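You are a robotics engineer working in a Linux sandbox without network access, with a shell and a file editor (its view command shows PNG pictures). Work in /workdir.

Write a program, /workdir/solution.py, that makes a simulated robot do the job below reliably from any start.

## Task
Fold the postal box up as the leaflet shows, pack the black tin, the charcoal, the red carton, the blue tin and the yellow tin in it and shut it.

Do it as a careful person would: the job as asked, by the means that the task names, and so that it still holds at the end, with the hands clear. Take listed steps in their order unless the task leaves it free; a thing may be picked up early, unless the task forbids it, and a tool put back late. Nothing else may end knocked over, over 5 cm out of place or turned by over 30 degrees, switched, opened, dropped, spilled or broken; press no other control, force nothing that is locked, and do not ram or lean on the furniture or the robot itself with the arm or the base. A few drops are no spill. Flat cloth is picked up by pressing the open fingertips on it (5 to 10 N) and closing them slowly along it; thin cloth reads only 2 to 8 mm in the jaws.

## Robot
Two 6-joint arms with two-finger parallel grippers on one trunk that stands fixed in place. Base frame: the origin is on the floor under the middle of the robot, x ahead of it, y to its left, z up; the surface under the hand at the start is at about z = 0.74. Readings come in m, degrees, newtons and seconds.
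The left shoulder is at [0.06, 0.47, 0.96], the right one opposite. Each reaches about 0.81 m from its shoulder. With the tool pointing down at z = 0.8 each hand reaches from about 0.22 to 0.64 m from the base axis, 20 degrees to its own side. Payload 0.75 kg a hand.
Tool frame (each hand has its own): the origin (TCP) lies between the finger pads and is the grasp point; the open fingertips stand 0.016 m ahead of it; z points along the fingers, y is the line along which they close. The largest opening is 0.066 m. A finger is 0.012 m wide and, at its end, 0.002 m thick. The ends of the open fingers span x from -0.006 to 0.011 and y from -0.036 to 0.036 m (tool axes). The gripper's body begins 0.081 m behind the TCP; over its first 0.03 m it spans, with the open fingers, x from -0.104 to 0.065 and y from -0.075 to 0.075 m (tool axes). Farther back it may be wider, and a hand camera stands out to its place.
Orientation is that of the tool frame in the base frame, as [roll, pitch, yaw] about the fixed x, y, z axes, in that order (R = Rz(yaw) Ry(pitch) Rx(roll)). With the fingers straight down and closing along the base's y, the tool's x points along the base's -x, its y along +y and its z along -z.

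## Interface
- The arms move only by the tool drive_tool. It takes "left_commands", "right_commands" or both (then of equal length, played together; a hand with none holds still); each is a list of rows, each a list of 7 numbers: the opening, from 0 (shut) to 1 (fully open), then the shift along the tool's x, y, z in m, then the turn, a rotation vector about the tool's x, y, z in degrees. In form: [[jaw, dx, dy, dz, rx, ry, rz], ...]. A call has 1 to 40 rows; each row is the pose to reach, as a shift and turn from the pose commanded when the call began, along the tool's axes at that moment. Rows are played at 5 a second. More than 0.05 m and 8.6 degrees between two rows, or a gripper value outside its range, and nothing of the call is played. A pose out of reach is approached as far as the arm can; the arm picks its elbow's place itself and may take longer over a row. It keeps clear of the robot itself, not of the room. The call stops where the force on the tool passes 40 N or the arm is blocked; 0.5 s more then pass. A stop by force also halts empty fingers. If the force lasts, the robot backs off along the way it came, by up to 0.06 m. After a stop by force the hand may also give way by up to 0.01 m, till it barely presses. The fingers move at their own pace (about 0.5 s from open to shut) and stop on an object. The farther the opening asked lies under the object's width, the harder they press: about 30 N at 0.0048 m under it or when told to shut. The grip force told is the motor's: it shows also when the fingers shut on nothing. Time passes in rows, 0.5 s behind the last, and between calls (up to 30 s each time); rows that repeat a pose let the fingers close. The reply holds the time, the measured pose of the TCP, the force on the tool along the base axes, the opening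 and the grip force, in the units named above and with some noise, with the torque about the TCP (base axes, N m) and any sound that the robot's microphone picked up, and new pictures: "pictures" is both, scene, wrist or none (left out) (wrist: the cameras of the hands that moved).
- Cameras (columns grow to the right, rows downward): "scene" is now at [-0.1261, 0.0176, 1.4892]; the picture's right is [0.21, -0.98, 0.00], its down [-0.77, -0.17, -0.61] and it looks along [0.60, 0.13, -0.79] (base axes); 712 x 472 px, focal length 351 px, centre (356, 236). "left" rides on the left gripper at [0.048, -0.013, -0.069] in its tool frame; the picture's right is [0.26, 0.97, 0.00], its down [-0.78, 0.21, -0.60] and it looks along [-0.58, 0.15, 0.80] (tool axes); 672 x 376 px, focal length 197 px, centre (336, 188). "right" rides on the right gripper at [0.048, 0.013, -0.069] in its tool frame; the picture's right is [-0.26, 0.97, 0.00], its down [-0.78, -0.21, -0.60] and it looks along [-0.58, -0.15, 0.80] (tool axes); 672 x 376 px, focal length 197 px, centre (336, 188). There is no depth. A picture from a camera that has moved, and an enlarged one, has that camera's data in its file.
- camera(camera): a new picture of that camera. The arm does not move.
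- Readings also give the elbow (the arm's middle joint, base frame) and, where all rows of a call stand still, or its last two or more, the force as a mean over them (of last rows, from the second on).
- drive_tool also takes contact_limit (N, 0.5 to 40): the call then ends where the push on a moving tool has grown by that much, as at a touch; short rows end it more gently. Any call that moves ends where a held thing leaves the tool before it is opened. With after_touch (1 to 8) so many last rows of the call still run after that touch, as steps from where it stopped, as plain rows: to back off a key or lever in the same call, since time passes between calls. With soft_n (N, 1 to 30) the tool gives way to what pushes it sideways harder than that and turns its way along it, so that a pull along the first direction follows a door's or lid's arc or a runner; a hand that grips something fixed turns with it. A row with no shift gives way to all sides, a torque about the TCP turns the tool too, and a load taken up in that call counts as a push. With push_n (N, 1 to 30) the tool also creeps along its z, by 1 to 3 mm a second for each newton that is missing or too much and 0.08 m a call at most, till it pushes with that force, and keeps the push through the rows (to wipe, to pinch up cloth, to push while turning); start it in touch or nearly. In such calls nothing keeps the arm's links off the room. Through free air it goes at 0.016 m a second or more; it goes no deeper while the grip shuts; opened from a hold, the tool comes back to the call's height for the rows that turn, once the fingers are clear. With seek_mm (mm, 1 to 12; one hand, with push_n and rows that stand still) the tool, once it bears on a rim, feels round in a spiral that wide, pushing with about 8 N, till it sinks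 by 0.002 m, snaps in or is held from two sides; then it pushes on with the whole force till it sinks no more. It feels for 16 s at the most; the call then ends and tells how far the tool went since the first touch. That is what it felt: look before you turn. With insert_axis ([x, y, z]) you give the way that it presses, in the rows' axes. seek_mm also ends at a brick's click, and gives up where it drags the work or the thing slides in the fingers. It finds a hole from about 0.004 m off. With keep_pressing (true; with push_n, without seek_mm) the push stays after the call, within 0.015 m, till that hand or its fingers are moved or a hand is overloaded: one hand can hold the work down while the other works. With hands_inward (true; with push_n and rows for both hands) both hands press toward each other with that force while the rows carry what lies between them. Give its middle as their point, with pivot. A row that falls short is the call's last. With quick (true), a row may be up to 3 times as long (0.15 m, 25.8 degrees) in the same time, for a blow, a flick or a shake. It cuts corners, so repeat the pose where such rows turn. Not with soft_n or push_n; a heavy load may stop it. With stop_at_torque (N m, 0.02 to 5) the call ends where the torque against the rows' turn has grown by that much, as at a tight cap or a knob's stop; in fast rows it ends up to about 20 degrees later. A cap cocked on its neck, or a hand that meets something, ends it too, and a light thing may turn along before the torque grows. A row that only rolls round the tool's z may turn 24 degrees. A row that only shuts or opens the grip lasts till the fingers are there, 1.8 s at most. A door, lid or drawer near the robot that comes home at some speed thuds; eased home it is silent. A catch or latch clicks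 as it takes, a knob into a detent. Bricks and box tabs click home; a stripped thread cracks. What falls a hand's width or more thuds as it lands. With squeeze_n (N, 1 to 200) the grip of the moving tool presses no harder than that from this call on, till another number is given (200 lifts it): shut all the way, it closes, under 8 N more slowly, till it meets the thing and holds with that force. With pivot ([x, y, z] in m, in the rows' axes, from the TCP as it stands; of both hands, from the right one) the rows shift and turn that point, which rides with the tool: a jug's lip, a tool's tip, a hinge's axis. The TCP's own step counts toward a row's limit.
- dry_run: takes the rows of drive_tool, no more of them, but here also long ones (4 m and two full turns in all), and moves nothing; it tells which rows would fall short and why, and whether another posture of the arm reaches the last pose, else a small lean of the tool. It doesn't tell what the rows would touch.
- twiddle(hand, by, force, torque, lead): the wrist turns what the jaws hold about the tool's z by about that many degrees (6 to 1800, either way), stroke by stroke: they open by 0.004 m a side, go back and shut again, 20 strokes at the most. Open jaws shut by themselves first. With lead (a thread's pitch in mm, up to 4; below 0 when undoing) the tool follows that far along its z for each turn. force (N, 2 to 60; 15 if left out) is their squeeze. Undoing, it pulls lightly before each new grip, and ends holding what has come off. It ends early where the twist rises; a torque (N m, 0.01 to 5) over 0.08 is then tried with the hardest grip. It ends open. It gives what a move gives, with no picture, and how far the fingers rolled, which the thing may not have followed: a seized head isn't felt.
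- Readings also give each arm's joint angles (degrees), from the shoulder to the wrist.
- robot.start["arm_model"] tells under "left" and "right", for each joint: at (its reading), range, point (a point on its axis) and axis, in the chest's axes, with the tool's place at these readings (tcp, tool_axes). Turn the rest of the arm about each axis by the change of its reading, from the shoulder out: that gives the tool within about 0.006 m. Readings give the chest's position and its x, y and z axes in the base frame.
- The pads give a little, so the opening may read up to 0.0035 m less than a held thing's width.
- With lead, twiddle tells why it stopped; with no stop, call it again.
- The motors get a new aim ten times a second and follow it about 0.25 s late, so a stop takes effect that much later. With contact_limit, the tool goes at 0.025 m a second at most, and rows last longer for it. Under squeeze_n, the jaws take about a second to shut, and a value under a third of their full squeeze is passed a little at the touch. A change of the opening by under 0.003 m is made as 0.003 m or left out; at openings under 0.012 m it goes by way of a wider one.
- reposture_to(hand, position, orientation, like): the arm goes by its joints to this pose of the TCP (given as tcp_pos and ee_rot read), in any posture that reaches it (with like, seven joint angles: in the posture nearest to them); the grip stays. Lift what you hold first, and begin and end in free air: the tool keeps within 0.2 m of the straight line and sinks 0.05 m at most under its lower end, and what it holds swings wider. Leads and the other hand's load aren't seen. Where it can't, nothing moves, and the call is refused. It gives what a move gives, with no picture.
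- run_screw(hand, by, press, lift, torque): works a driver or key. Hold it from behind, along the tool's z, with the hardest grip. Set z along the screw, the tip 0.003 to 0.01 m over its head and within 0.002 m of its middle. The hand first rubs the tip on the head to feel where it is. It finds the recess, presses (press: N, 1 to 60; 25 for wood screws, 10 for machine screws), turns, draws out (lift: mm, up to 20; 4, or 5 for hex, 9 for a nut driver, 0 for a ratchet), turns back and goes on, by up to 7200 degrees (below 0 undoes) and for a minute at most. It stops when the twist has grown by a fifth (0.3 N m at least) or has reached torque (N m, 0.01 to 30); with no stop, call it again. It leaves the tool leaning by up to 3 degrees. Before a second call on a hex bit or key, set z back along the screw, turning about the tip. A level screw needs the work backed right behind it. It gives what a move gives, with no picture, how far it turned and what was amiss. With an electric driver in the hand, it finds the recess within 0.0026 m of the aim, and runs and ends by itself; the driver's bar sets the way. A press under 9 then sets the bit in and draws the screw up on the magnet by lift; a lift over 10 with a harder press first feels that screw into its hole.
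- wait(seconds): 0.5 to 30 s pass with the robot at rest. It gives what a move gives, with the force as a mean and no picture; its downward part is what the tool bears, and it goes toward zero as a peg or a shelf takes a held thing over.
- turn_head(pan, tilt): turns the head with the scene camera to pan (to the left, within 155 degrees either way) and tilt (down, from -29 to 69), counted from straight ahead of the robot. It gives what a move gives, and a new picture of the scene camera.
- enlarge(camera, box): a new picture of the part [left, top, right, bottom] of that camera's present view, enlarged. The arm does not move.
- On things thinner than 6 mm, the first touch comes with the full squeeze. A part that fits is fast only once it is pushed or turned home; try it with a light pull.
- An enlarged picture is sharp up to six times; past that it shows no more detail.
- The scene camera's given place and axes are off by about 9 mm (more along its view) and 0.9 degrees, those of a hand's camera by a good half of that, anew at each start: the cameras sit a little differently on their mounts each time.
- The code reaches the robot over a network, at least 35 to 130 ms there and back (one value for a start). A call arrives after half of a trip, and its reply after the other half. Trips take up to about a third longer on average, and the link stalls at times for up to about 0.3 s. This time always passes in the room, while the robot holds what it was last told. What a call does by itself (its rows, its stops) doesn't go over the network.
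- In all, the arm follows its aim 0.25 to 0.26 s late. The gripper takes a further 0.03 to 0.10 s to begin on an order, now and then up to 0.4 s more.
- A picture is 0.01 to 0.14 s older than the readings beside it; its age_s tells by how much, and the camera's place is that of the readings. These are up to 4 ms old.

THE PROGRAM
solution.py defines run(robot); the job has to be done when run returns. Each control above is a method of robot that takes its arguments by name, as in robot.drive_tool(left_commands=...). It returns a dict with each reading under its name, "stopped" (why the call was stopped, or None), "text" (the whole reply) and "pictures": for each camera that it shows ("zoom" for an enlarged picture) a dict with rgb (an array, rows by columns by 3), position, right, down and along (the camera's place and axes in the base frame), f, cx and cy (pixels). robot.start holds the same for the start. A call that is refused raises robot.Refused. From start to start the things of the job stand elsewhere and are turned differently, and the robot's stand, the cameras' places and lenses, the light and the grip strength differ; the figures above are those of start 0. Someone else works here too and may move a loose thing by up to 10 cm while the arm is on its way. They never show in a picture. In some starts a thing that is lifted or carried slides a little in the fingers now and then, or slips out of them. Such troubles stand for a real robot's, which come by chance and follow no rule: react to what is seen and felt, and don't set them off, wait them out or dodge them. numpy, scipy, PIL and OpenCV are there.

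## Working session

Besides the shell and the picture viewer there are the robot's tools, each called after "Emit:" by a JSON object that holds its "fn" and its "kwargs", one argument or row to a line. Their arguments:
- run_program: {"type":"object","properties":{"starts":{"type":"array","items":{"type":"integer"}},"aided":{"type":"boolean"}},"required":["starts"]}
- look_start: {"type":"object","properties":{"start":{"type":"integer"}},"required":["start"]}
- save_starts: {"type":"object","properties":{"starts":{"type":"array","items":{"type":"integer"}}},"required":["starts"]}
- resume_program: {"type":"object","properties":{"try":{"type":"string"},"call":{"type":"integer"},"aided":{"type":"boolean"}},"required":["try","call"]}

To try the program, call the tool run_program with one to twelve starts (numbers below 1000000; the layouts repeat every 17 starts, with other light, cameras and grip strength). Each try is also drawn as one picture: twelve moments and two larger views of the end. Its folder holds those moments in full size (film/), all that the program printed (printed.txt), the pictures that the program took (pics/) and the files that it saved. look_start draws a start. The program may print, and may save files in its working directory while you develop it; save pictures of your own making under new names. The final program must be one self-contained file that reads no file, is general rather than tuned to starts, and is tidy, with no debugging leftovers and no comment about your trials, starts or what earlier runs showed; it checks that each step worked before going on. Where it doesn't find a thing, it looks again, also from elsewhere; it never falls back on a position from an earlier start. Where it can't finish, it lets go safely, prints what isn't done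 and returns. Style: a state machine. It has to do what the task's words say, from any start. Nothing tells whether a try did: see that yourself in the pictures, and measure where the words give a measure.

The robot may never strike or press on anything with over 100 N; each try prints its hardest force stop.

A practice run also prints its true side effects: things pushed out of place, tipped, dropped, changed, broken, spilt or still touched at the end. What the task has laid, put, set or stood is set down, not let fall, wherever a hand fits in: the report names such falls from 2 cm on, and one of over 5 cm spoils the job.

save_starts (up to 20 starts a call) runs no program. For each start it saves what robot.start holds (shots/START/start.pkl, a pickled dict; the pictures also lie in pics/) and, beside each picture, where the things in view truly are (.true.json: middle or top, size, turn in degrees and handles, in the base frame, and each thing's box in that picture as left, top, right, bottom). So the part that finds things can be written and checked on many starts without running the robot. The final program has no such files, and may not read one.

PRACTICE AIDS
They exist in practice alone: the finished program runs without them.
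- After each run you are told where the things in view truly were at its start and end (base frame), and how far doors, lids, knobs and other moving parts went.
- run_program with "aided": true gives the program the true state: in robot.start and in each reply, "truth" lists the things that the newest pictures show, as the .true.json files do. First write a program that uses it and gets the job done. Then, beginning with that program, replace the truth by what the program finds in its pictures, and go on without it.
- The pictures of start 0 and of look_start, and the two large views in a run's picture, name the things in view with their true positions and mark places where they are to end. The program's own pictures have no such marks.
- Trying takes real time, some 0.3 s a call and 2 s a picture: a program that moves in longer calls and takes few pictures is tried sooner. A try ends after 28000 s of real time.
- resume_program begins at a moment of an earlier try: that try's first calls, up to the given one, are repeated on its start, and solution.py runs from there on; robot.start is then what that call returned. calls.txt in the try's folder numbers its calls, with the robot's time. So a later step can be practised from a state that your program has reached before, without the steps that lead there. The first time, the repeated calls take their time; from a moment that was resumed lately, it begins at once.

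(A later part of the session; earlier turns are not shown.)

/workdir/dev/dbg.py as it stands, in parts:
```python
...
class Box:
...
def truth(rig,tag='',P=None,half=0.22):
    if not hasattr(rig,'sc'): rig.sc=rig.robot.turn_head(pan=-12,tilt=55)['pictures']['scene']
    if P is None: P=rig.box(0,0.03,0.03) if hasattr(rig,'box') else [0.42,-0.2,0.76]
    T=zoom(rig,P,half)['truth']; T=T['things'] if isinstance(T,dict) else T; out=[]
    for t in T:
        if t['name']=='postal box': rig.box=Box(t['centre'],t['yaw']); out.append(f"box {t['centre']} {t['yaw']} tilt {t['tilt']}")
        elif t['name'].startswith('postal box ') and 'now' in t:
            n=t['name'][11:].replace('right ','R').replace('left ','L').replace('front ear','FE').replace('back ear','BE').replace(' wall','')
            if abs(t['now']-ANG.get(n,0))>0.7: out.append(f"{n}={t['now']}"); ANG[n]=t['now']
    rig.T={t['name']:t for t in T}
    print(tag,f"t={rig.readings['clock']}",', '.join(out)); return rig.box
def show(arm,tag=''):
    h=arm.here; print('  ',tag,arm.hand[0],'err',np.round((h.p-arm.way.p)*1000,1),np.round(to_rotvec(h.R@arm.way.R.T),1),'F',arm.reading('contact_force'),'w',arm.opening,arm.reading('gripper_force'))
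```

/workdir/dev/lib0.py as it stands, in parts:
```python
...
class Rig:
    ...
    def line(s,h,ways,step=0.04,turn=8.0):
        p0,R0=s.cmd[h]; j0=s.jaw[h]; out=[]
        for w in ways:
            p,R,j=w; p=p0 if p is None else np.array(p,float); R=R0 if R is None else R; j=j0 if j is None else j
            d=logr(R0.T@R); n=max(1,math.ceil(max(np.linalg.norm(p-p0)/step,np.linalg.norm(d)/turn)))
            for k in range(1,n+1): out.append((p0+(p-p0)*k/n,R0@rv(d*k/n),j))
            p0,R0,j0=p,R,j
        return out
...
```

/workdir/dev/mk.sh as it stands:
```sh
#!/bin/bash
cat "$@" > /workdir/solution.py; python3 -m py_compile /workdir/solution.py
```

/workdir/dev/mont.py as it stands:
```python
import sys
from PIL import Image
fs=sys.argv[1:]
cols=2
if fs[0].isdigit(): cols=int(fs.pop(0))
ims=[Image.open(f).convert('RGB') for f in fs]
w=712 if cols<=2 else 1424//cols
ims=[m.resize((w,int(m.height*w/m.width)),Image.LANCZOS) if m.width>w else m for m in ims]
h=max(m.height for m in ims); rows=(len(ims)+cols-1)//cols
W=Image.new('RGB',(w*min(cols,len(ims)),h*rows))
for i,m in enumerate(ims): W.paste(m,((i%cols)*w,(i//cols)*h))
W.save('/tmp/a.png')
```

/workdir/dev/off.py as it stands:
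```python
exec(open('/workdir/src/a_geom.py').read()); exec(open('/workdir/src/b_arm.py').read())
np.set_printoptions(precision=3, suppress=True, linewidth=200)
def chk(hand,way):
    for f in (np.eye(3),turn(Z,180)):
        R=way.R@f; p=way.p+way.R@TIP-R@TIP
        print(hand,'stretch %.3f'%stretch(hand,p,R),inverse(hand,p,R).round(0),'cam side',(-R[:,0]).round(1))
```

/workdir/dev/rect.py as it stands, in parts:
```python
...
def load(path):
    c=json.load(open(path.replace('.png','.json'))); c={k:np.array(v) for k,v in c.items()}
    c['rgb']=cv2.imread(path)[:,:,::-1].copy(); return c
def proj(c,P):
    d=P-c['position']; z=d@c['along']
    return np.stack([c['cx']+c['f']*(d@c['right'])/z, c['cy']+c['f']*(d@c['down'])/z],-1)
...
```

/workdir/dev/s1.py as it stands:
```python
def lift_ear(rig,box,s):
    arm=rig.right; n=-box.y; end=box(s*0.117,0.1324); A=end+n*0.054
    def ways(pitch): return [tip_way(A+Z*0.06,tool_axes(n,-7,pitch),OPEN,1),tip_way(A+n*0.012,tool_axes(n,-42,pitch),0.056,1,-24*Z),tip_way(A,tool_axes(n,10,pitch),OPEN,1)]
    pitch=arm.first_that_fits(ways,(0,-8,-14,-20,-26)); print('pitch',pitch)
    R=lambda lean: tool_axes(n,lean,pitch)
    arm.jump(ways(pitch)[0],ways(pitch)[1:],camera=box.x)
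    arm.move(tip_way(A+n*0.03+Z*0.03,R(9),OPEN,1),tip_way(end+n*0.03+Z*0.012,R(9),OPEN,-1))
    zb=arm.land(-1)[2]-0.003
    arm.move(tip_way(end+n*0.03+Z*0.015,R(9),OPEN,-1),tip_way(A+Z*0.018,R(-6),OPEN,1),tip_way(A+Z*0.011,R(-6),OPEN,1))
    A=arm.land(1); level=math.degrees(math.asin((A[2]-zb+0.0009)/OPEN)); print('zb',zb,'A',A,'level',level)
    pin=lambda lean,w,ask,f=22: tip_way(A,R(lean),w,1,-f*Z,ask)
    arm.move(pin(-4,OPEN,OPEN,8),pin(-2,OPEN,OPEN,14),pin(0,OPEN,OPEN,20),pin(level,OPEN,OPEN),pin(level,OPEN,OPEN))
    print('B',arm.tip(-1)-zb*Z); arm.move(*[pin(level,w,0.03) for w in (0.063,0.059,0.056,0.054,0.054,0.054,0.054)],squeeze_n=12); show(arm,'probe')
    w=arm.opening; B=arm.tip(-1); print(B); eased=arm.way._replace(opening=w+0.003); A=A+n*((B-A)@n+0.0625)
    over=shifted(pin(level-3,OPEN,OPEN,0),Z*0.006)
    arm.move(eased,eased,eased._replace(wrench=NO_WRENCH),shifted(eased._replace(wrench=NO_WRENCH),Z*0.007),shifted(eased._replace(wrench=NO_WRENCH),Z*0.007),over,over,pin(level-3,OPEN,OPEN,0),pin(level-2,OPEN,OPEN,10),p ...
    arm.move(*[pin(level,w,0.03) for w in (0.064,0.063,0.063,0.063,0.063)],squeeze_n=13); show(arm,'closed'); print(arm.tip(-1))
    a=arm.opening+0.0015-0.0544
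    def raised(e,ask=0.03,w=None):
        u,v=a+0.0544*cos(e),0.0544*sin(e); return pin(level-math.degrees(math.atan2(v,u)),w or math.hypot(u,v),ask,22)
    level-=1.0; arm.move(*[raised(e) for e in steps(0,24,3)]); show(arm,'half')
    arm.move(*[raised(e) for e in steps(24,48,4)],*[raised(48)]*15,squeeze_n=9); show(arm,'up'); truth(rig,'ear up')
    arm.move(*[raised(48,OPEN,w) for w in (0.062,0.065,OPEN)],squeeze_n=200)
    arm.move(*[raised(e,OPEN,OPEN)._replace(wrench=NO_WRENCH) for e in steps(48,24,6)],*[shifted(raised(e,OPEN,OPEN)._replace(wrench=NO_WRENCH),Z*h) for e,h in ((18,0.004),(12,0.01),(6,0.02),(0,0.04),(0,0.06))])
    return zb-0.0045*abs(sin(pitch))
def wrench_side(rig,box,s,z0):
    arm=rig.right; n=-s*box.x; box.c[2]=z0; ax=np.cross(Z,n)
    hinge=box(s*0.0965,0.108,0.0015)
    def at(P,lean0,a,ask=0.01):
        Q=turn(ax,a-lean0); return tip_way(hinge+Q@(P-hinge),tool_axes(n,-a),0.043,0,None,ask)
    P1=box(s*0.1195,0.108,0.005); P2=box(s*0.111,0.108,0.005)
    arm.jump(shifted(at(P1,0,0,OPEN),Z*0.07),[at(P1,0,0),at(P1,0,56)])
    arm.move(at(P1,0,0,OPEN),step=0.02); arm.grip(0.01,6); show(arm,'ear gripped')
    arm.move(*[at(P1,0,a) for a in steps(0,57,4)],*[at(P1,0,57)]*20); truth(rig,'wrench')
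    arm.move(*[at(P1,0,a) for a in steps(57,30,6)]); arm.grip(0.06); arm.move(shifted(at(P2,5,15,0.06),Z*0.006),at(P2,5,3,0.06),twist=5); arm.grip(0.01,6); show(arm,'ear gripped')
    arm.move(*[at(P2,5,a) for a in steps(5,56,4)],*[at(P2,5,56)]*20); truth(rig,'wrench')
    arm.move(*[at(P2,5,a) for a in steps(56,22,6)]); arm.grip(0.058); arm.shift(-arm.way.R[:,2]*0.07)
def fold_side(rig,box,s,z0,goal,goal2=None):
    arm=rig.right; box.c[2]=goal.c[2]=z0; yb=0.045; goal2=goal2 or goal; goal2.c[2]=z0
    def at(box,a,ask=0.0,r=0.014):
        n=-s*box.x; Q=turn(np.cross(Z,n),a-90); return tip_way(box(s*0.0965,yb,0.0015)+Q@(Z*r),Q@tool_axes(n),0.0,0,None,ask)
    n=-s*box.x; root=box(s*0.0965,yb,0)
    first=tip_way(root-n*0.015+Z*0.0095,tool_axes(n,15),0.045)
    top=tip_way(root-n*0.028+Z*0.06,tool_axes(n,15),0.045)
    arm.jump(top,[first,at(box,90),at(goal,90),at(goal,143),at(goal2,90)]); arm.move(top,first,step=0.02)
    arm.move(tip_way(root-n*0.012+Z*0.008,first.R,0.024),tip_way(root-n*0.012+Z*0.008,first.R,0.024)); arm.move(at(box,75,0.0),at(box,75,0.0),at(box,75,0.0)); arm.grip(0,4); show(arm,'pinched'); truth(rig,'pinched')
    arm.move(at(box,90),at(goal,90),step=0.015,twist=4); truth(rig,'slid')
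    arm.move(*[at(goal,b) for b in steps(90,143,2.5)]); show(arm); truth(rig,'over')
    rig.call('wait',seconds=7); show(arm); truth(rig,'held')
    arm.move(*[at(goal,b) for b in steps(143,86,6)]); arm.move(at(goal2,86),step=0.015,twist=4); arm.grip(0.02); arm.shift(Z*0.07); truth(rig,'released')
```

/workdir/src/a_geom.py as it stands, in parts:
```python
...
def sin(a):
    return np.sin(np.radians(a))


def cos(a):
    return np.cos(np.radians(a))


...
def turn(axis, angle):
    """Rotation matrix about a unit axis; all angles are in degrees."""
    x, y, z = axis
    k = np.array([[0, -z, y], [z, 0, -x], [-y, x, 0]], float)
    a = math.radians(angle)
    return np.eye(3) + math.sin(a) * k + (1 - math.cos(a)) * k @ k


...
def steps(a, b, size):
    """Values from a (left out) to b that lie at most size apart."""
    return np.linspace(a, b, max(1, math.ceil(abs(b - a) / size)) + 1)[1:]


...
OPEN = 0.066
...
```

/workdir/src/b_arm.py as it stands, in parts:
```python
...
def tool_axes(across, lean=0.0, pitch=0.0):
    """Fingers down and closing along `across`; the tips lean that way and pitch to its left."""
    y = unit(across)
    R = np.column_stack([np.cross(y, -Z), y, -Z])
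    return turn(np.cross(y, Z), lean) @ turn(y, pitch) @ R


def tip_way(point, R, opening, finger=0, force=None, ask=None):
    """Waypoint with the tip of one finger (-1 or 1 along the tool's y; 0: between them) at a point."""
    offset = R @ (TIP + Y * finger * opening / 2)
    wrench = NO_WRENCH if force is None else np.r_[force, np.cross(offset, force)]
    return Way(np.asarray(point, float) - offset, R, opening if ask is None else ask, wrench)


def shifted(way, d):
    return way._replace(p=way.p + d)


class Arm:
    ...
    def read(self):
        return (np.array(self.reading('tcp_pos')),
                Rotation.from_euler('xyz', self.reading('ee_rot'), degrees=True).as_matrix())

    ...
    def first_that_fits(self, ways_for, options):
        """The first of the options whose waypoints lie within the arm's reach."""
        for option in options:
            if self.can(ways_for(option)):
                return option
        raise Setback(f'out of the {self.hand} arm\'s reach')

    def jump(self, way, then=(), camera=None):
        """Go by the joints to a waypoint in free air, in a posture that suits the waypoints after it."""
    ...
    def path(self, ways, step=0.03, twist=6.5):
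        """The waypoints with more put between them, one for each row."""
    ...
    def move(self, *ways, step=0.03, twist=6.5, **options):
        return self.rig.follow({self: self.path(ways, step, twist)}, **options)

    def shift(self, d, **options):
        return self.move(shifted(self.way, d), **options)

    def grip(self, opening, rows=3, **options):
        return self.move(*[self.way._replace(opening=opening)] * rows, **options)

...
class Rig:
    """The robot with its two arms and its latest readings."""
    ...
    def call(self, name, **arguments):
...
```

```bash
cd /workdir && head -32 runs/037_start2/printed.txt | cut -c1-200; python3 dev/mont.py 3 $(ls runs/037_start2/pics/*zoom.png | tail -14 | head -6)
```

```text
 t=123.0 box [0.385, -0.109, 0.741] -176.0 tilt 0, LBE=20.0, Llid wing=0.9, LFE=1.1
   ear gripped r err [-1.8 -0.6 -0.7] [-0.2  0.3 -0. ] F [12.9, 8.1, -4.5] w 0.0419 33.2
wrench t=137.0 box [0.39, -0.104, 0.745] -176.0 tilt 2, LBE=13.9, Lside=56.5
   ear gripped r err [-1.5  0.1 -0.6] [-0.1  0.3 -0.1] F [-10.3, -7.0, 2.4] w 0.0393 33.1
wrench t=151.1 box [0.38, -0.114, 0.742] -171.0 tilt 1, LBE=14.8, back=-2.6, Lside=69.8, lid=2.0
 t=155.4 box [0.342, -0.123, 0.774] -173.0 tilt 13, LBE=8.8, Lside=27.0, back=-6.5, lid=-0.4
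   pinched r err [-0.   0.1  1. ] [-0.1 -0.  -0. ] F [-0.5, -1.5, -5.3] w 0.0377 32.8
pinched t=162.4 box [0.318, -0.074, 0.793] -169.0 tilt 21, Lside=22.8, back=-5.6
slid t=164.3 box [0.341, -0.066, 0.759] -175.0 tilt 7, LBE=9.6
    r err [ 3.  -0.7  3.4] [ 1.8 -0.2 -1.3] F [2.3, 0.5, 6.8] w 0.038 32.7
over t=169.4 box [0.345, -0.064, 0.743] -173.0 tilt 1, LBE=14.6, back=-4.2, Lside=71.5, lid=3.2
    r err [ 2.8 -0.7  3.3] [ 1.7 -0.4 -1.2] F [2.0, -0.2, 7.6] w 0.0377 32.9
held t=177.1 box [0.345, -0.064, 0.743] -173.0 tilt 1
released t=183.3 box [0.344, -0.068, 0.846] -175.0 tilt 12, LBE=10.3, Lside=24.4, back=-5.3, lid=-0.4
 t=183.3 box [0.344, -0.068, 0.847] -175.0 tilt 12
anchor lean 20
   anchored l err [-0.1 -0.  -0.1] [ 0.  -0.1  0.1] F [-0.9, 3.9, 22.5] w 0.0 25.8
 t=193.2 box [0.339, -0.082, 0.821] -170.0 tilt 4, LBE=8.9, inner=-5.6, wall top=-6.4, Lside=11.7, front=-15.2, back=-6.3, RFE=-0.9, lid=-1.2
tilt 0
   TEXT stopped (right hand): the arm was blocked; the commanded pose is now the measured one
   twisted r err [115.8 -58.9  21.6] [  6.5   5.5 145.8] F [4.1, 3.6, -4.9] w 0.0034 32.8
twisted t=206.4 box [0.272, -0.123, 0.76] 166.0 tilt 15, LBE=-124.2, Lside=43.8, inner=1.3, wall top=2.1, RFE=-3.3, front=2.7, back=-8.3
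ear done t=211.1 box [0.281, -0.093, 0.759] 179.0 tilt 9, front=-15.6, LBE=-57.8, Lside=47.8, RFE=1.1, back=0.5
 t=211.1 box [0.281, -0.093, 0.759] 179.0 tilt 9
tilt 0
   twisted r err [-0.4  0.5 -1. ] [ 0.1  0.3 -0.3] F [-6.0, -4.7, 1.8] w 0.0 25.9
twisted t=224.3 box [0.281, -0.093, 0.759] 179.0 tilt 9
ear done t=229.2 box [0.281, -0.093, 0.759] 179.0 tilt 9
 t=229.2 box [0.281, -0.093, 0.759] 179.0 tilt 9
tilt 0
   twisted r err [-0.4 10.1 16.3] [ 2.1 -0.8  0.1] F [-6.6, -3.2, 13.2] w 0.0 22.0
twisted t=243.2 box [0.265, -0.104, 0.742] -180.0 tilt 1, LFE=97.6, inner=0.1, wall top=0.3, Lside=72.8, front=0.7, LBE=-24.9, Rside=103.4, back=-1.5
```

View /tmp/a.png

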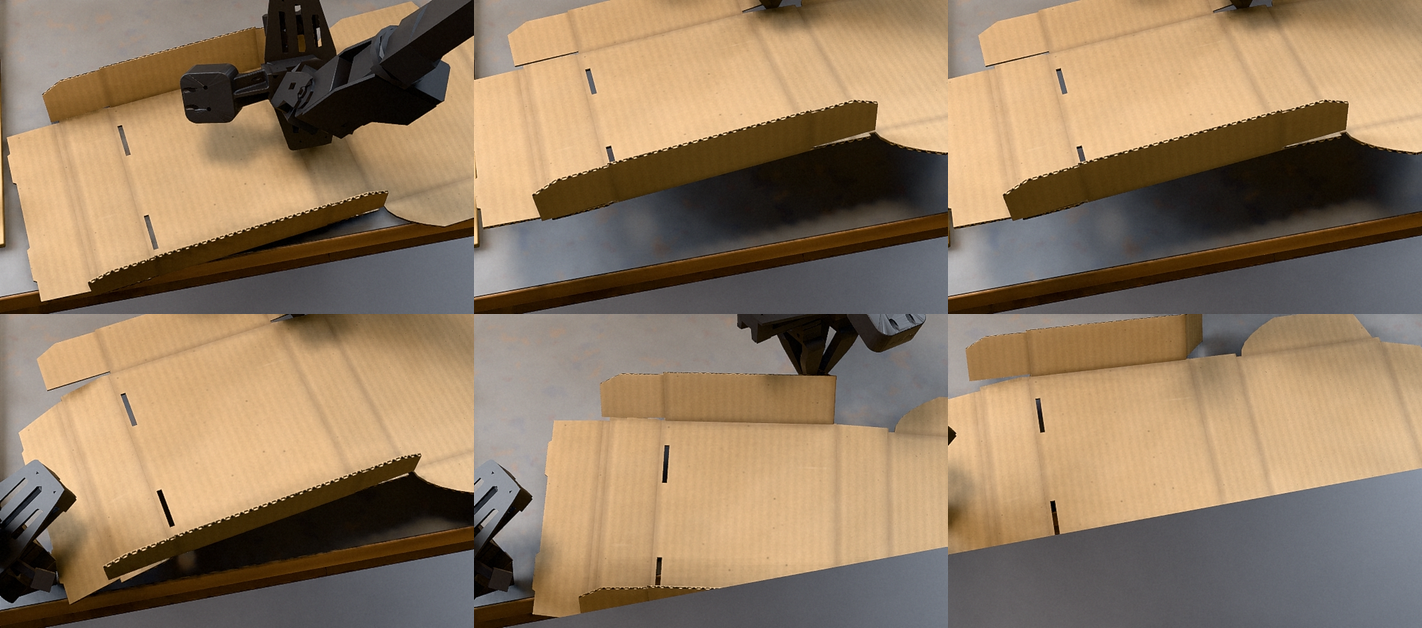

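```bash
cd /workdir
python3 - <<'E'
s=open('dev/s1.py').read()
s=s.replace("tool_axes(n,-42,pitch),0.056","tool_axes(n,-49,pitch),0.056").replace("steps(24,48,4)],*[raised(48)]*15","steps(24,58,4)],*[raised(58)]*22").replace("raised(48,OPEN,w)","raised(58,OPEN,w)").replace("steps(48,24,6)","steps(58,24,6)")
i=s.index('def wrench_side')
s=s[:i]+'''def wrench_side(rig,box,s,z0):
    arm=rig.right; n=-s*box.x; box.c[2]=z0; ax=np.cross(Z,n)
    hinge=box(s*0.0965,0.109,0.0015); P=box(s*0.1195,0.109,0.0085)
    def at(a,ask=0.01): return tip_way(hinge+turn(ax,a)@(P-hinge),tool_axes(n,-a),0.043,0,None,ask)
    arm.jump(shifted(at(0,OPEN),Z*0.07),[at(0),at(59)])
    arm.move(at(0,OPEN),step=0.02); arm.grip(0.01,6); show(arm,'ear gripped')
    arm.move(*[at(a) for a in steps(0,60,4)],*[at(60)]*30); show(arm); truth(rig,'wrench')
    arm.move(*[at(a) for a in steps(60,33,6)]); arm.grip(0.054); arm.shift(-arm.way.R[:,2]*0.07)
def fold_side(rig,box,s,z0,goal,goal2=None):
    arm=rig.right; box.c[2]=goal.c[2]=z0; yb=0.045; goal2=goal2 or goal; goal2.c[2]=z0
    n=-s*box.x; root=box(s*0.0965,yb,0)
    def at(box,a,pitch,ask=0.0,r=0.016):
        n=-s*box.x; Q=turn(np.cross(Z,n),a-90); return tip_way(box(s*0.0965,yb,0.0015)+Q@(Z*r),Q@tool_axes(n,0,s*pitch),0.0,0,None,ask)
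    def ways(pitch):
        R=tool_axes(n,25,s*pitch)
        return [tip_way(root-n*0.055+Z*0.05,R,0.045,-1),tip_way(root-n*0.036+Z*0.004,R,0.045,-1),tip_way(root-n*0.028+Z*0.004,R,0.018,-1),at(box,65,pitch),at(box,90,pitch),at(goal,90,pitch),at(goal,142,pitch/2),at(goal2,86,pitch/2)]
    pitch=arm.first_that_fits(ways,(0,5,10,15,20,25)); print('pitch',pitch); top,first,near=ways(pitch)[:3]
    arm.jump(top,ways(pitch)[1:],camera=box.y); arm.move(top,first,step=0.02)
    arm.move(near,near,near); arm.move(*[at(box,65,pitch)]*3); arm.grip(0,4); show(arm,'pinched'); truth(rig,'pinched')
    arm.move(at(box,90,pitch),at(goal,90,pitch),step=0.015,twist=4); truth(rig,'slid')
    arm.move(*[at(goal,b,pitch*(1-(b-90)/106)) for b in steps(90,143,2.5)]); show(arm); truth(rig,'over')
    rig.call('wait',seconds=7); show(arm); truth(rig,'held')
    arm.move(*[at(goal,b,pitch/2) for b in steps(143,86,6)]); arm.move(at(goal2,86,pitch/2),step=0.015,twist=4); arm.grip(0.02); arm.shift(Z*0.07); truth(rig,'released')
'''
open('dev/s1.py','w').write(s)
s=open('dev/dbg.py').read()
s=s.replace("    print(tag,f\"t=","    if 'postal box' in rig.T and (rig.T['postal box']['tilt']>5) and tag in ('','released','ear done'): print(out); raise SystemExit('HANGING')\n    print(tag,f\"t=")
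open('dev/dbg.py','w').write(s)
E
cat > dev/s2.py <<'E'
def run(robot):
    rig=Rig(robot)
    rig.left.jump(tip_way([0.3,0.4,0.95],tool_axes(Y),OPEN)); rig.right.jump(tip_way([0.3,-0.3,0.9],tool_axes(Y),OPEN))
    z0=lift_ear(rig,truth(rig),1)
    wrench_side(rig,truth(rig),1,z0)
    fold_side(rig,truth(rig),1,z0,Box([0.385,-0.115],180),Box([0.37,-0.11],168))
    z0=lift_ear(rig,truth(rig),-1)
    wrench_side(rig,truth(rig),-1,z0)
    fold_side(rig,truth(rig),-1,z0,Box([0.375,-0.115],180))
E
dev/mk.sh src/a_geom.py src/b_arm.py dev/dbg.py dev/s1.py dev/s3.py dev/s2.py
python3 - <<'E'
exec(open('/workdir/dev/off.py').read())
print('near s=1 n=+X pitch 20: tool z',tool_axes(X,0,20)[:,2],' far s=-1 n=-X pitch -20',tool_axes(-X,0,-20)[:,2])
E
```

```text
near s=1 n=+X pitch 20: tool z [ 0.     0.342 -0.94 ]  far s=-1 n=-X pitch -20 [ 0.     0.342 -0.94 ]
```

Emit:
{"fn": "run_program", "kwargs": {
  "starts": [2],
  "aided": true
}}

```text
start 2: the program crashed; ended at 59 s after 33 calls; force stops 0; side effects: none; picture: runs/038_start2/film.png
truly, at the start (base frame, m): postal box middle [0.443, -0.089, 0.741], turned -180.0 degrees; black tin middle [0.576, 0.196, 0.758], turned -84.0 degrees; postal box inside top [0.443, -0.091, 0.743], turned -180.0 degrees; charcoal middle [0.501, 0.197, 0.758], turned -91.0 degrees; red carton middle [0.436, 0.198, 0.757], turned -98.0 degrees; blue tin middle [0.371, 0.235, 0.758], turned -91.0 degrees; yellow tin middle [0.34, 0.165, 0.758], turned -91.0 degrees; picture ledge middle [0.505, 0.322, 0.748], turned 0.0 degrees; order board middle [0.456, 0.198, 0.744], turned -91.0 degrees; top rail middle [0.35, 0.4, 0.746], turned -90.0 degrees; easel upright middle [0.506, 0.413, 0.749], turned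 -90.0 degrees; easel foot middle [0.5, 0.47, 0.766], turned -90.0 degrees; postal box right side middle [0.323, -0.09, 0.741], turned to 0.0 degrees (shut 90.0, open 0.0); postal box right front ear middle [0.322, 0.017, 0.741], turned to -0.0 degrees (shut 90.0, open 0.0); postal box inner wall middle [0.442, 0.071, 0.741], turned to 0.0 degrees (shut 90.0, open 0.0); postal box right back ear middle [0.324, -0.195, 0.741], turned to 0.0 degrees (shut 90.0, open 0.0)
truly, at the end (base frame, m): postal box middle [0.444, -0.065, 0.741], turned -179.0 degrees; black tin middle [0.576, 0.196, 0.758], turned -84.0 degrees; postal box inside top [0.444, -0.066, 0.743], turned -179.0 degrees; charcoal middle [0.501, 0.197, 0.758], turned -91.0 degrees; red carton middle [0.436, 0.198, 0.757], turned -98.0 degrees; blue tin middle [0.371, 0.235, 0.758], turned -91.0 degrees; yellow tin middle [0.34, 0.165, 0.758], turned -91.0 degrees; postal box right back ear middle [0.326, -0.173, 0.742], turned to 1.2 degrees (shut 90.0, open 0.0); postal box back wall middle [0.447, -0.171, 0.742], turned to 0.0 degrees (shut 90.0, open 0.0); postal box right lid wing middle [0.339, -0.277, 0.742], turned to 0.0 degrees (shut 90.0, open 0.0); postal box lid middle [0.449, -0.271, 0.742], turned to -0.0 degrees (shut 90.0, open 0.0); postal box right side middle [0.324, -0.068, 0.742], turned to 0.2 degrees (shut 90.0, open 0.0); postal box left back ear middle [0.567, -0.167, 0.742], turned to 0.1 degrees (shut 90.0, open 0.0); postal box left lid wing middle [0.56, -0.271, 0.742], turned to 0.1 degrees (shut 90.0, open 0.0); top rail middle [0.35, 0.4, 0.746], turned -90.0 degrees; postal box lid flap middle [0.452, -0.367, 0.741], turned to -0.0 degrees (shut 90.0, open 0.0)
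truly, parts that move: postal box right side turns from 90 (shut) to 0 (open) degrees: 0 at the start, -0.1 to 1.7 on the way, 0.2 at the end; postal box right front ear turns from 90 (shut) to 0 (open) degrees: -0 at the start, -0 to -0 on the way, -0 at the end; postal box inner wall turns from 90 (shut) to 0 (open) degrees: 0 at the start, 0 to 0 on the way, 0 at the end; postal box right back ear turns from 90 (shut) to 0 (open) degrees: 0 at the start, -0.1 to 14.9 on the way, 1.2 at the end; postal box right lid wing turns from 90 (shut) to 0 (open) degrees: 0 at the start, -0.6 to 0 on the way, 0 at the end; postal box lid turns from 90 (shut) to 0 (open) degrees: 0 at the start, -0.1 to 0.5 on the way, -0 at the end; postal box lid flap turns from 90 (shut) to 0 (open) degrees: 0 at the start, 0 to 0 on the way, -0 at the end; postal box back wall turns from 90 (shut) to 0 (open) degrees: -0 at the start, -0.1 to 0.1 on the way, 0 at the end
 t=3.7 box [0.443, -0.089, 0.741] -180.0 tilt 0
pitch 0
zb 0.7397622093508286 A [ 0.3266 -0.1664  0.7429] level 3.4657536772009045
B [ 0.3281 -0.2335  0.0018]
   probe r err [  1.3 -10.9   1. ] [-1.6  0.1  0.9] F [-2.1, -12.5, 34.5] w 0.0554 9.4
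[ 0.3283 -0.2323  0.7413]
   closed r err [ 0.9 -8.2  1.6] [-1.4  0.3  0.6] F [-3.6, -10.8, 35.2] w 0.0486 12.3
[ 0.3277 -0.2341  0.7416]
   half r err [-4.4 -5.7 -6.9] [-1.2  0.9 -0.6] F [-2.9, -6.2, 16.7] w 0.0299 0.0
   up r err [-5.3 -0.2 -9.2] [ 1.4  1.2 -1.7] F [-3.7, -10.6, 18.5] w 0.0296 2.9
ear up t=34.7 box [0.444, -0.075, 0.742] 179.0 tilt 0, RBE=14.9, Rside=1.7
 t=39.2 box [0.444, -0.065, 0.742] -179.0 tilt 0, RBE=1.2, Rside=-0.1
   ear gripped r err [-1.2 -0.4 -1.2] [-0.3  0.2  0.1] F [-5.2, -5.9, 2.8] w 0.0104 0.0
    r err [-0.6  0.5 -0.2] [ 0.  -0.2  0.1] F [-8.5, -4.9, 3.5] w 0.0104 0.0
wrench t=54.6 box [0.444, -0.065, 0.742] -179.0 tilt 0
 t=58.7 box [0.444, -0.065, 0.741] -179.0 tilt 0
Traceback (most recent call last):
  File "solution.py", line 453, in run
    fold_side(rig,truth(rig),1,z0,Box([0.385,-0.115],180),Box([0.37,-0.11],168))
    ~~~~~~~~~^^^^^^^^^^^^^^^^^^^^^^^^^^^^^^^^^^^^^^^^^^^^^^^^^^^^^^^^^^^^^^^^^^^
  File "solution.py", line 416, in fold_side
    pitch=arm.first_that_fits(ways,(0,5,10,15,20,25)); print('pitch',pitch); top,first,near=ways(pitch)[:3]
  File "solution.py", line 228, in first_that_fits
    raise Setback(f'out of the {self.hand} arm\'s reach')
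<run_path>.Setback: out of the right arm's reach
```

```bash
cd /workdir && cat dev/rect.py; ls runs/038_start2/pics | head -12; cat runs/038_start2/pics/004_zoom.json
```

```text
import json,numpy as np,cv2,sys
def load(path):
    c=json.load(open(path.replace('.png','.json'))); c={k:np.array(v) for k,v in c.items()}
    c['rgb']=cv2.imread(path)[:,:,::-1].copy(); return c
def proj(c,P):
    d=P-c['position']; z=d@c['along']
    return np.stack([c['cx']+c['f']*(d@c['right'])/z, c['cy']+c['f']*(d@c['down'])/z],-1)
if __name__=='__main__':
    c=load('runs/002_start0/pics/008_zoom.png')
    a=np.radians(153);C=np.array([0.397,-0.122,0.743]);R=np.array([[np.cos(a),-np.sin(a),0],[np.sin(a),np.cos(a),0],[0,0,1]])
    s=2500
    ys=np.arange(-0.23,0.35,1/s);xs=np.arange(-0.18,0.18,1/s)
    Y,X=np.meshgrid(ys,xs)
    P=np.stack([X,Y,0*X],-1)@R.T+C
    uv=proj(c,P).astype(np.float32)
    im=cv2.remap(c['rgb'],uv[...,0],uv[...,1],cv2.INTER_CUBIC)
    for y in np.arange(-0.2,0.35,0.05):
        u=int((y+0.23)*s);cv2.line(im,(u,0),(u,15),(255,0,0),1);cv2.putText(im,f'{y:.2f}',(u,28),0,0.4,(255,255,0))
    for x in np.arange(-0.15,0.18,0.05):
        v=int((x+0.18)*s);cv2.line(im,(0,v),(15,v),(255,0,0),1);cv2.putText(im,f'{x:.2f}',(18,v),0,0.4,(255,255,0))
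    cv2.imwrite('/tmp/a.png',im[:,:,::-1])
000_left.json
000_left.png
000_right.json
000_right.png
000_scene.json
000_scene.png
003_scene.json
003_scene.png
004_zoom.json
004_zoom.png
025_zoom.json
025_zoom.png
{"position": [-0.1293, -0.0166, 1.4852], "right": [-0.2083, -0.9781, 0.0], "down": [-0.8011, 0.1706, -0.5737], "along": [0.5611, -0.1195, -0.8191], "f": 1492.2, "cx": 254.1, "cy": 327.2, "age_s": 0.052}
```

```bash
cd /workdir && cat > /tmp/r.py <<'E'
import sys; sys.path.insert(0,'dev')
from rect import *
c=load('runs/038_start2/pics/004_zoom.png')
a=np.radians(180);C=np.array([0.443,-0.089,0.743]);R=np.array([[np.cos(a),-np.sin(a),0],[np.sin(a),np.cos(a),0],[0,0,1]])
s=5000
ys=np.arange(0.05,0.30,1/s);xs=np.arange(0.05,0.17,1/s)
Y,X=np.meshgrid(ys,xs)
P=np.stack([X,Y,0*X],-1)@R.T+C
uv=proj(c,P).astype(np.float32)
im=cv2.remap(c['rgb'],uv[...,0],uv[...,1],cv2.INTER_CUBIC)
for y in np.arange(0.05,0.3,0.01):
    u=int((y-0.05)*s);cv2.line(im,(u,0),(u,600),(0,0,255),1) if round(y*100)%2==0 else None;cv2.putText(im,f'{y*100:.0f}',(u,12),0,0.4,(255,255,0))
for x in np.arange(0.06,0.17,0.02):
    v=int((x-0.05)*s);cv2.line(im,(0,v),(1250,v),(0,0,255),1);cv2.putText(im,f'{x*100:.0f}',(2,v),0,0.4,(255,255,0))
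cv2.imwrite('/tmp/a.png',im[:,:,::-1])
E
python3 /tmp/r.py
```

```text
(no output)
```

View /tmp/a.png

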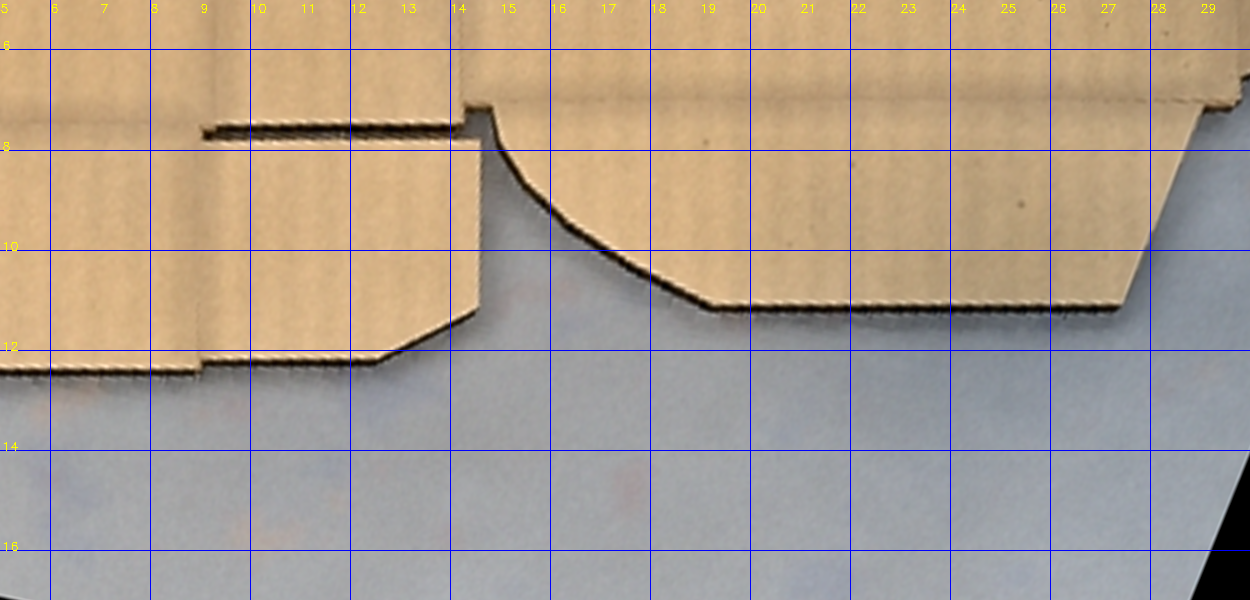

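```bash
cd /workdir
sed -i 's/end=box(s\*0.117,0.1324); A=end+n\*0.054/end=box(s*0.123,0.1324); A=end+n*0.057/; s/(0.063,0.059,0.056,0.054,0.054,0.054,0.054)/(0.063,0.060,0.057,0.057,0.057,0.057,0.057)/' dev/s1.py
sed -i 's/Box(\[0.37,-0.11\],168)/Box([0.38,-0.11],170)/' dev/s2.py
python3 - <<'E'
s=open('/workdir/dev/s1.py').read()
s=s.replace("    a=arm.opening+0.0015-0.0544\n","    a=arm.opening+0.0015-0.0544\n    if a<0.003: raise SystemExit('missed')\n")
open('/workdir/dev/s1.py','w').write(s)
E
dev/mk.sh src/a_geom.py src/b_arm.py dev/dbg.py dev/s1.py dev/s3.py dev/s2.py
```

```text
(no output)
```

Emit:
{"fn": "run_program", "kwargs": {
  "starts": [2],
  "aided": true
}}

```text
start 2: the program crashed; ended at 88 s after 51 calls; force stops 0; side effects: none; picture: runs/039_start2/film.png
truly, at the start (base frame, m): postal box middle [0.443, -0.089, 0.741], turned -180.0 degrees; black tin middle [0.576, 0.196, 0.758], turned -84.0 degrees; postal box inside top [0.443, -0.091, 0.743], turned -180.0 degrees; charcoal middle [0.501, 0.197, 0.758], turned -91.0 degrees; red carton middle [0.436, 0.198, 0.757], turned -98.0 degrees; blue tin middle [0.371, 0.235, 0.758], turned -91.0 degrees; yellow tin middle [0.34, 0.165, 0.758], turned -91.0 degrees; picture ledge middle [0.505, 0.322, 0.748], turned 0.0 degrees; order board middle [0.456, 0.198, 0.744], turned -91.0 degrees; top rail middle [0.35, 0.4, 0.746], turned -90.0 degrees; easel upright middle [0.506, 0.413, 0.749], turned -90.0 degrees; easel foot middle [0.5, 0.47, 0.766], turned -90.0 degrees; postal box right side middle [0.323, -0.09, 0.741], turned to 0.0 degrees (shut 90.0, open 0.0); postal box right front ear middle [0.322, 0.017, 0.741], turned to -0.0 degrees (shut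 90.0, open 0.0); postal box inner wall middle [0.442, 0.071, 0.741], turned to 0.0 degrees (shut 90.0, open 0.0); postal box right back ear middle [0.324, -0.195, 0.741], turned to 0.0 degrees (shut 90.0, open 0.0)
truly, at the end (base frame, m): postal box middle [0.485, -0.075, 0.741], turned -174.0 degrees; black tin middle [0.576, 0.196, 0.758], turned -84.0 degrees; postal box inside top [0.485, -0.076, 0.743], turned -174.0 degrees; charcoal middle [0.501, 0.197, 0.758], turned -91.0 degrees; red carton middle [0.436, 0.198, 0.757], turned -98.0 degrees; blue tin middle [0.371, 0.235, 0.758], turned -91.0 degrees; yellow tin middle [0.34, 0.165, 0.758], turned -91.0 degrees; postal box right side middle [0.366, -0.087, 0.751], turned to 23.5 degrees (shut 90.0, open 0.0); postal box right back ear middle [0.381, -0.189, 0.76], turned to 22.3 degrees (shut 90.0, open 0.0); postal box right front ear middle [0.356, 0.02, 0.751], turned to 0.0 degrees (shut 90.0, open 0.0); postal box right lid wing middle [0.396, -0.294, 0.742], turned to 1.2 degrees (shut 90.0, open 0.0); top rail middle [0.35, 0.4, 0.746], turned -90.0 degrees; postal box back wall middle [0.495, -0.18, 0.741], turned to 0.0 degrees (shut 90.0, open 0.0); ledge peg middle [0.334, 0.54, 0.747], turned -90.0 degrees; postal box front wall middle [0.474, 0.03, 0.742], turned to 0.2 degrees (shut 90.0, open 0.0); postal box lid middle [0.505, -0.28, 0.741], turned to -0.0 degrees (shut 90.0, open 0.0)
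truly, parts that move: postal box right side turns from 90 (shut) to 0 (open) degrees: 0 at the start, -0.1 to 59.6 on the way, 23.5 at the end; postal box right front ear turns from 90 (shut) to 0 (open) degrees: -0 at the start, -0 to -0 on the way, 0 at the end; postal box inner wall turns from 90 (shut) to 0 (open) degrees: 0 at the start, 0 to 0 on the way, 0 at the end; postal box right back ear turns from 90 (shut) to 0 (open) degrees: 0 at the start, 0 to 55.1 on the way, 22.3 at the end; postal box right lid wing turns from 90 (shut) to 0 (open) degrees: 0 at the start, 0 to 1.2 on the way, 1.2 at the end; postal box lid turns from 90 (shut) to 0 (open) degrees: 0 at the start, -0.2 to 0.5 on the way, -0 at the end; postal box lid flap turns from 90 (shut) to 0 (open) degrees: 0 at the start, 0 to 0 on the way, -0 at the end; postal box back wall turns from 90 (shut) to 0 (open) degrees: -0 at the start, -0.1 to 2.7 on the way, 0 at the end
 t=3.7 box [0.443, -0.089, 0.741] -180.0 tilt 0
pitch 0
zb 0.7395672681874498 A [ 0.3218 -0.163   0.7429] level 3.6404224824226543
B [ 0.3229 -0.2301  0.0007]
   probe r err [ 0.3 -1.5  1. ] [-0.3 -0.1 -0.1] F [-2.1, -3.0, 23.5] w 0.0541 10.0
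[ 0.3221 -0.22    0.7405]
   closed r err [-0.6 -2.   0.8] [-0.5 -0.   0.4] F [-3.4, -4.5, 25.7] w 0.0616 12.8
[ 0.3214 -0.2218  0.74  ]
   half r err [-3.9 -3.6 -2.9] [-0.7  0.6  0. ] F [-2.9, -4.0, 19.6] w 0.0541 8.0
   up r err [-4.8 -6.7 -7.8] [-0.9  1.7 -1.3] F [-3.3, -9.9, 21.3] w 0.0523 7.1
ear up t=34.1 box [0.441, -0.091, 0.742] -179.0 tilt 0, RBE=55.1
 t=38.2 box [0.444, -0.08, 0.742] -178.0 tilt 0, RBE=28.0
   ear gripped r err [-1.3 -0.1 -0.8] [-0.   0.2  0. ] F [-3.6, -4.9, 2.0] w 0.04 33.0
    r err [0.2 0.7 0. ] [ 0.7 -0.2  0.3] F [-8.6, -4.4, 3.9] w 0.04 32.5
wrench t=53.7 box [0.451, -0.078, 0.743] -179.0 tilt 1, RBE=29.0, Rside=59.6
 t=57.9 box [0.451, -0.079, 0.742] -179.0 tilt 0, Rside=32.7
pitch 0
   pinched r err [-0.1  0.3  0.4] [-0.   0.2  0.1] F [-5.2, -5.0, 6.0] w 0.0 25.3
pinched t=65.1 box [0.496, -0.076, 0.742] -178.0 tilt 0, Rside=18.1, Rlid wing=1.2
slid t=68.4 box [0.484, -0.075, 0.741] -175.0 tilt 0, Rside=23.6
    r err [-0.3 -0.1 -0.4] [ 0.1 -0.1  0.4] F [-10.7, -6.8, 6.1] w 0.0 25.6
over t=73.5 box [0.485, -0.075, 0.741] -175.0 tilt 0, RBE=19.9
    r err [ 0.9  0.3 -0.5] [0.2 0.  0.3] F [-6.5, -3.7, 3.9] w 0.0 25.7
held t=81.2 box [0.485, -0.075, 0.741] -175.0 tilt 0
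released t=87.5 box [0.485, -0.075, 0.741] -174.0 tilt 0, RBE=22.3
 t=87.5 box [0.485, -0.075, 0.741] -174.0 tilt 0
Traceback (most recent call last):
  File "solution.py", line 455, in run
    z0=lift_ear(rig,truth(rig),-1)
  File "solution.py", line 378, in lift_ear
    pitch=arm.first_that_fits(ways,(0,-8,-14,-20,-26)); print('pitch',pitch)
  File "solution.py", line 228, in first_that_fits
    raise Setback(f'out of the {self.hand} arm\'s reach')
<run_path>.Setback: out of the right arm's reach
```

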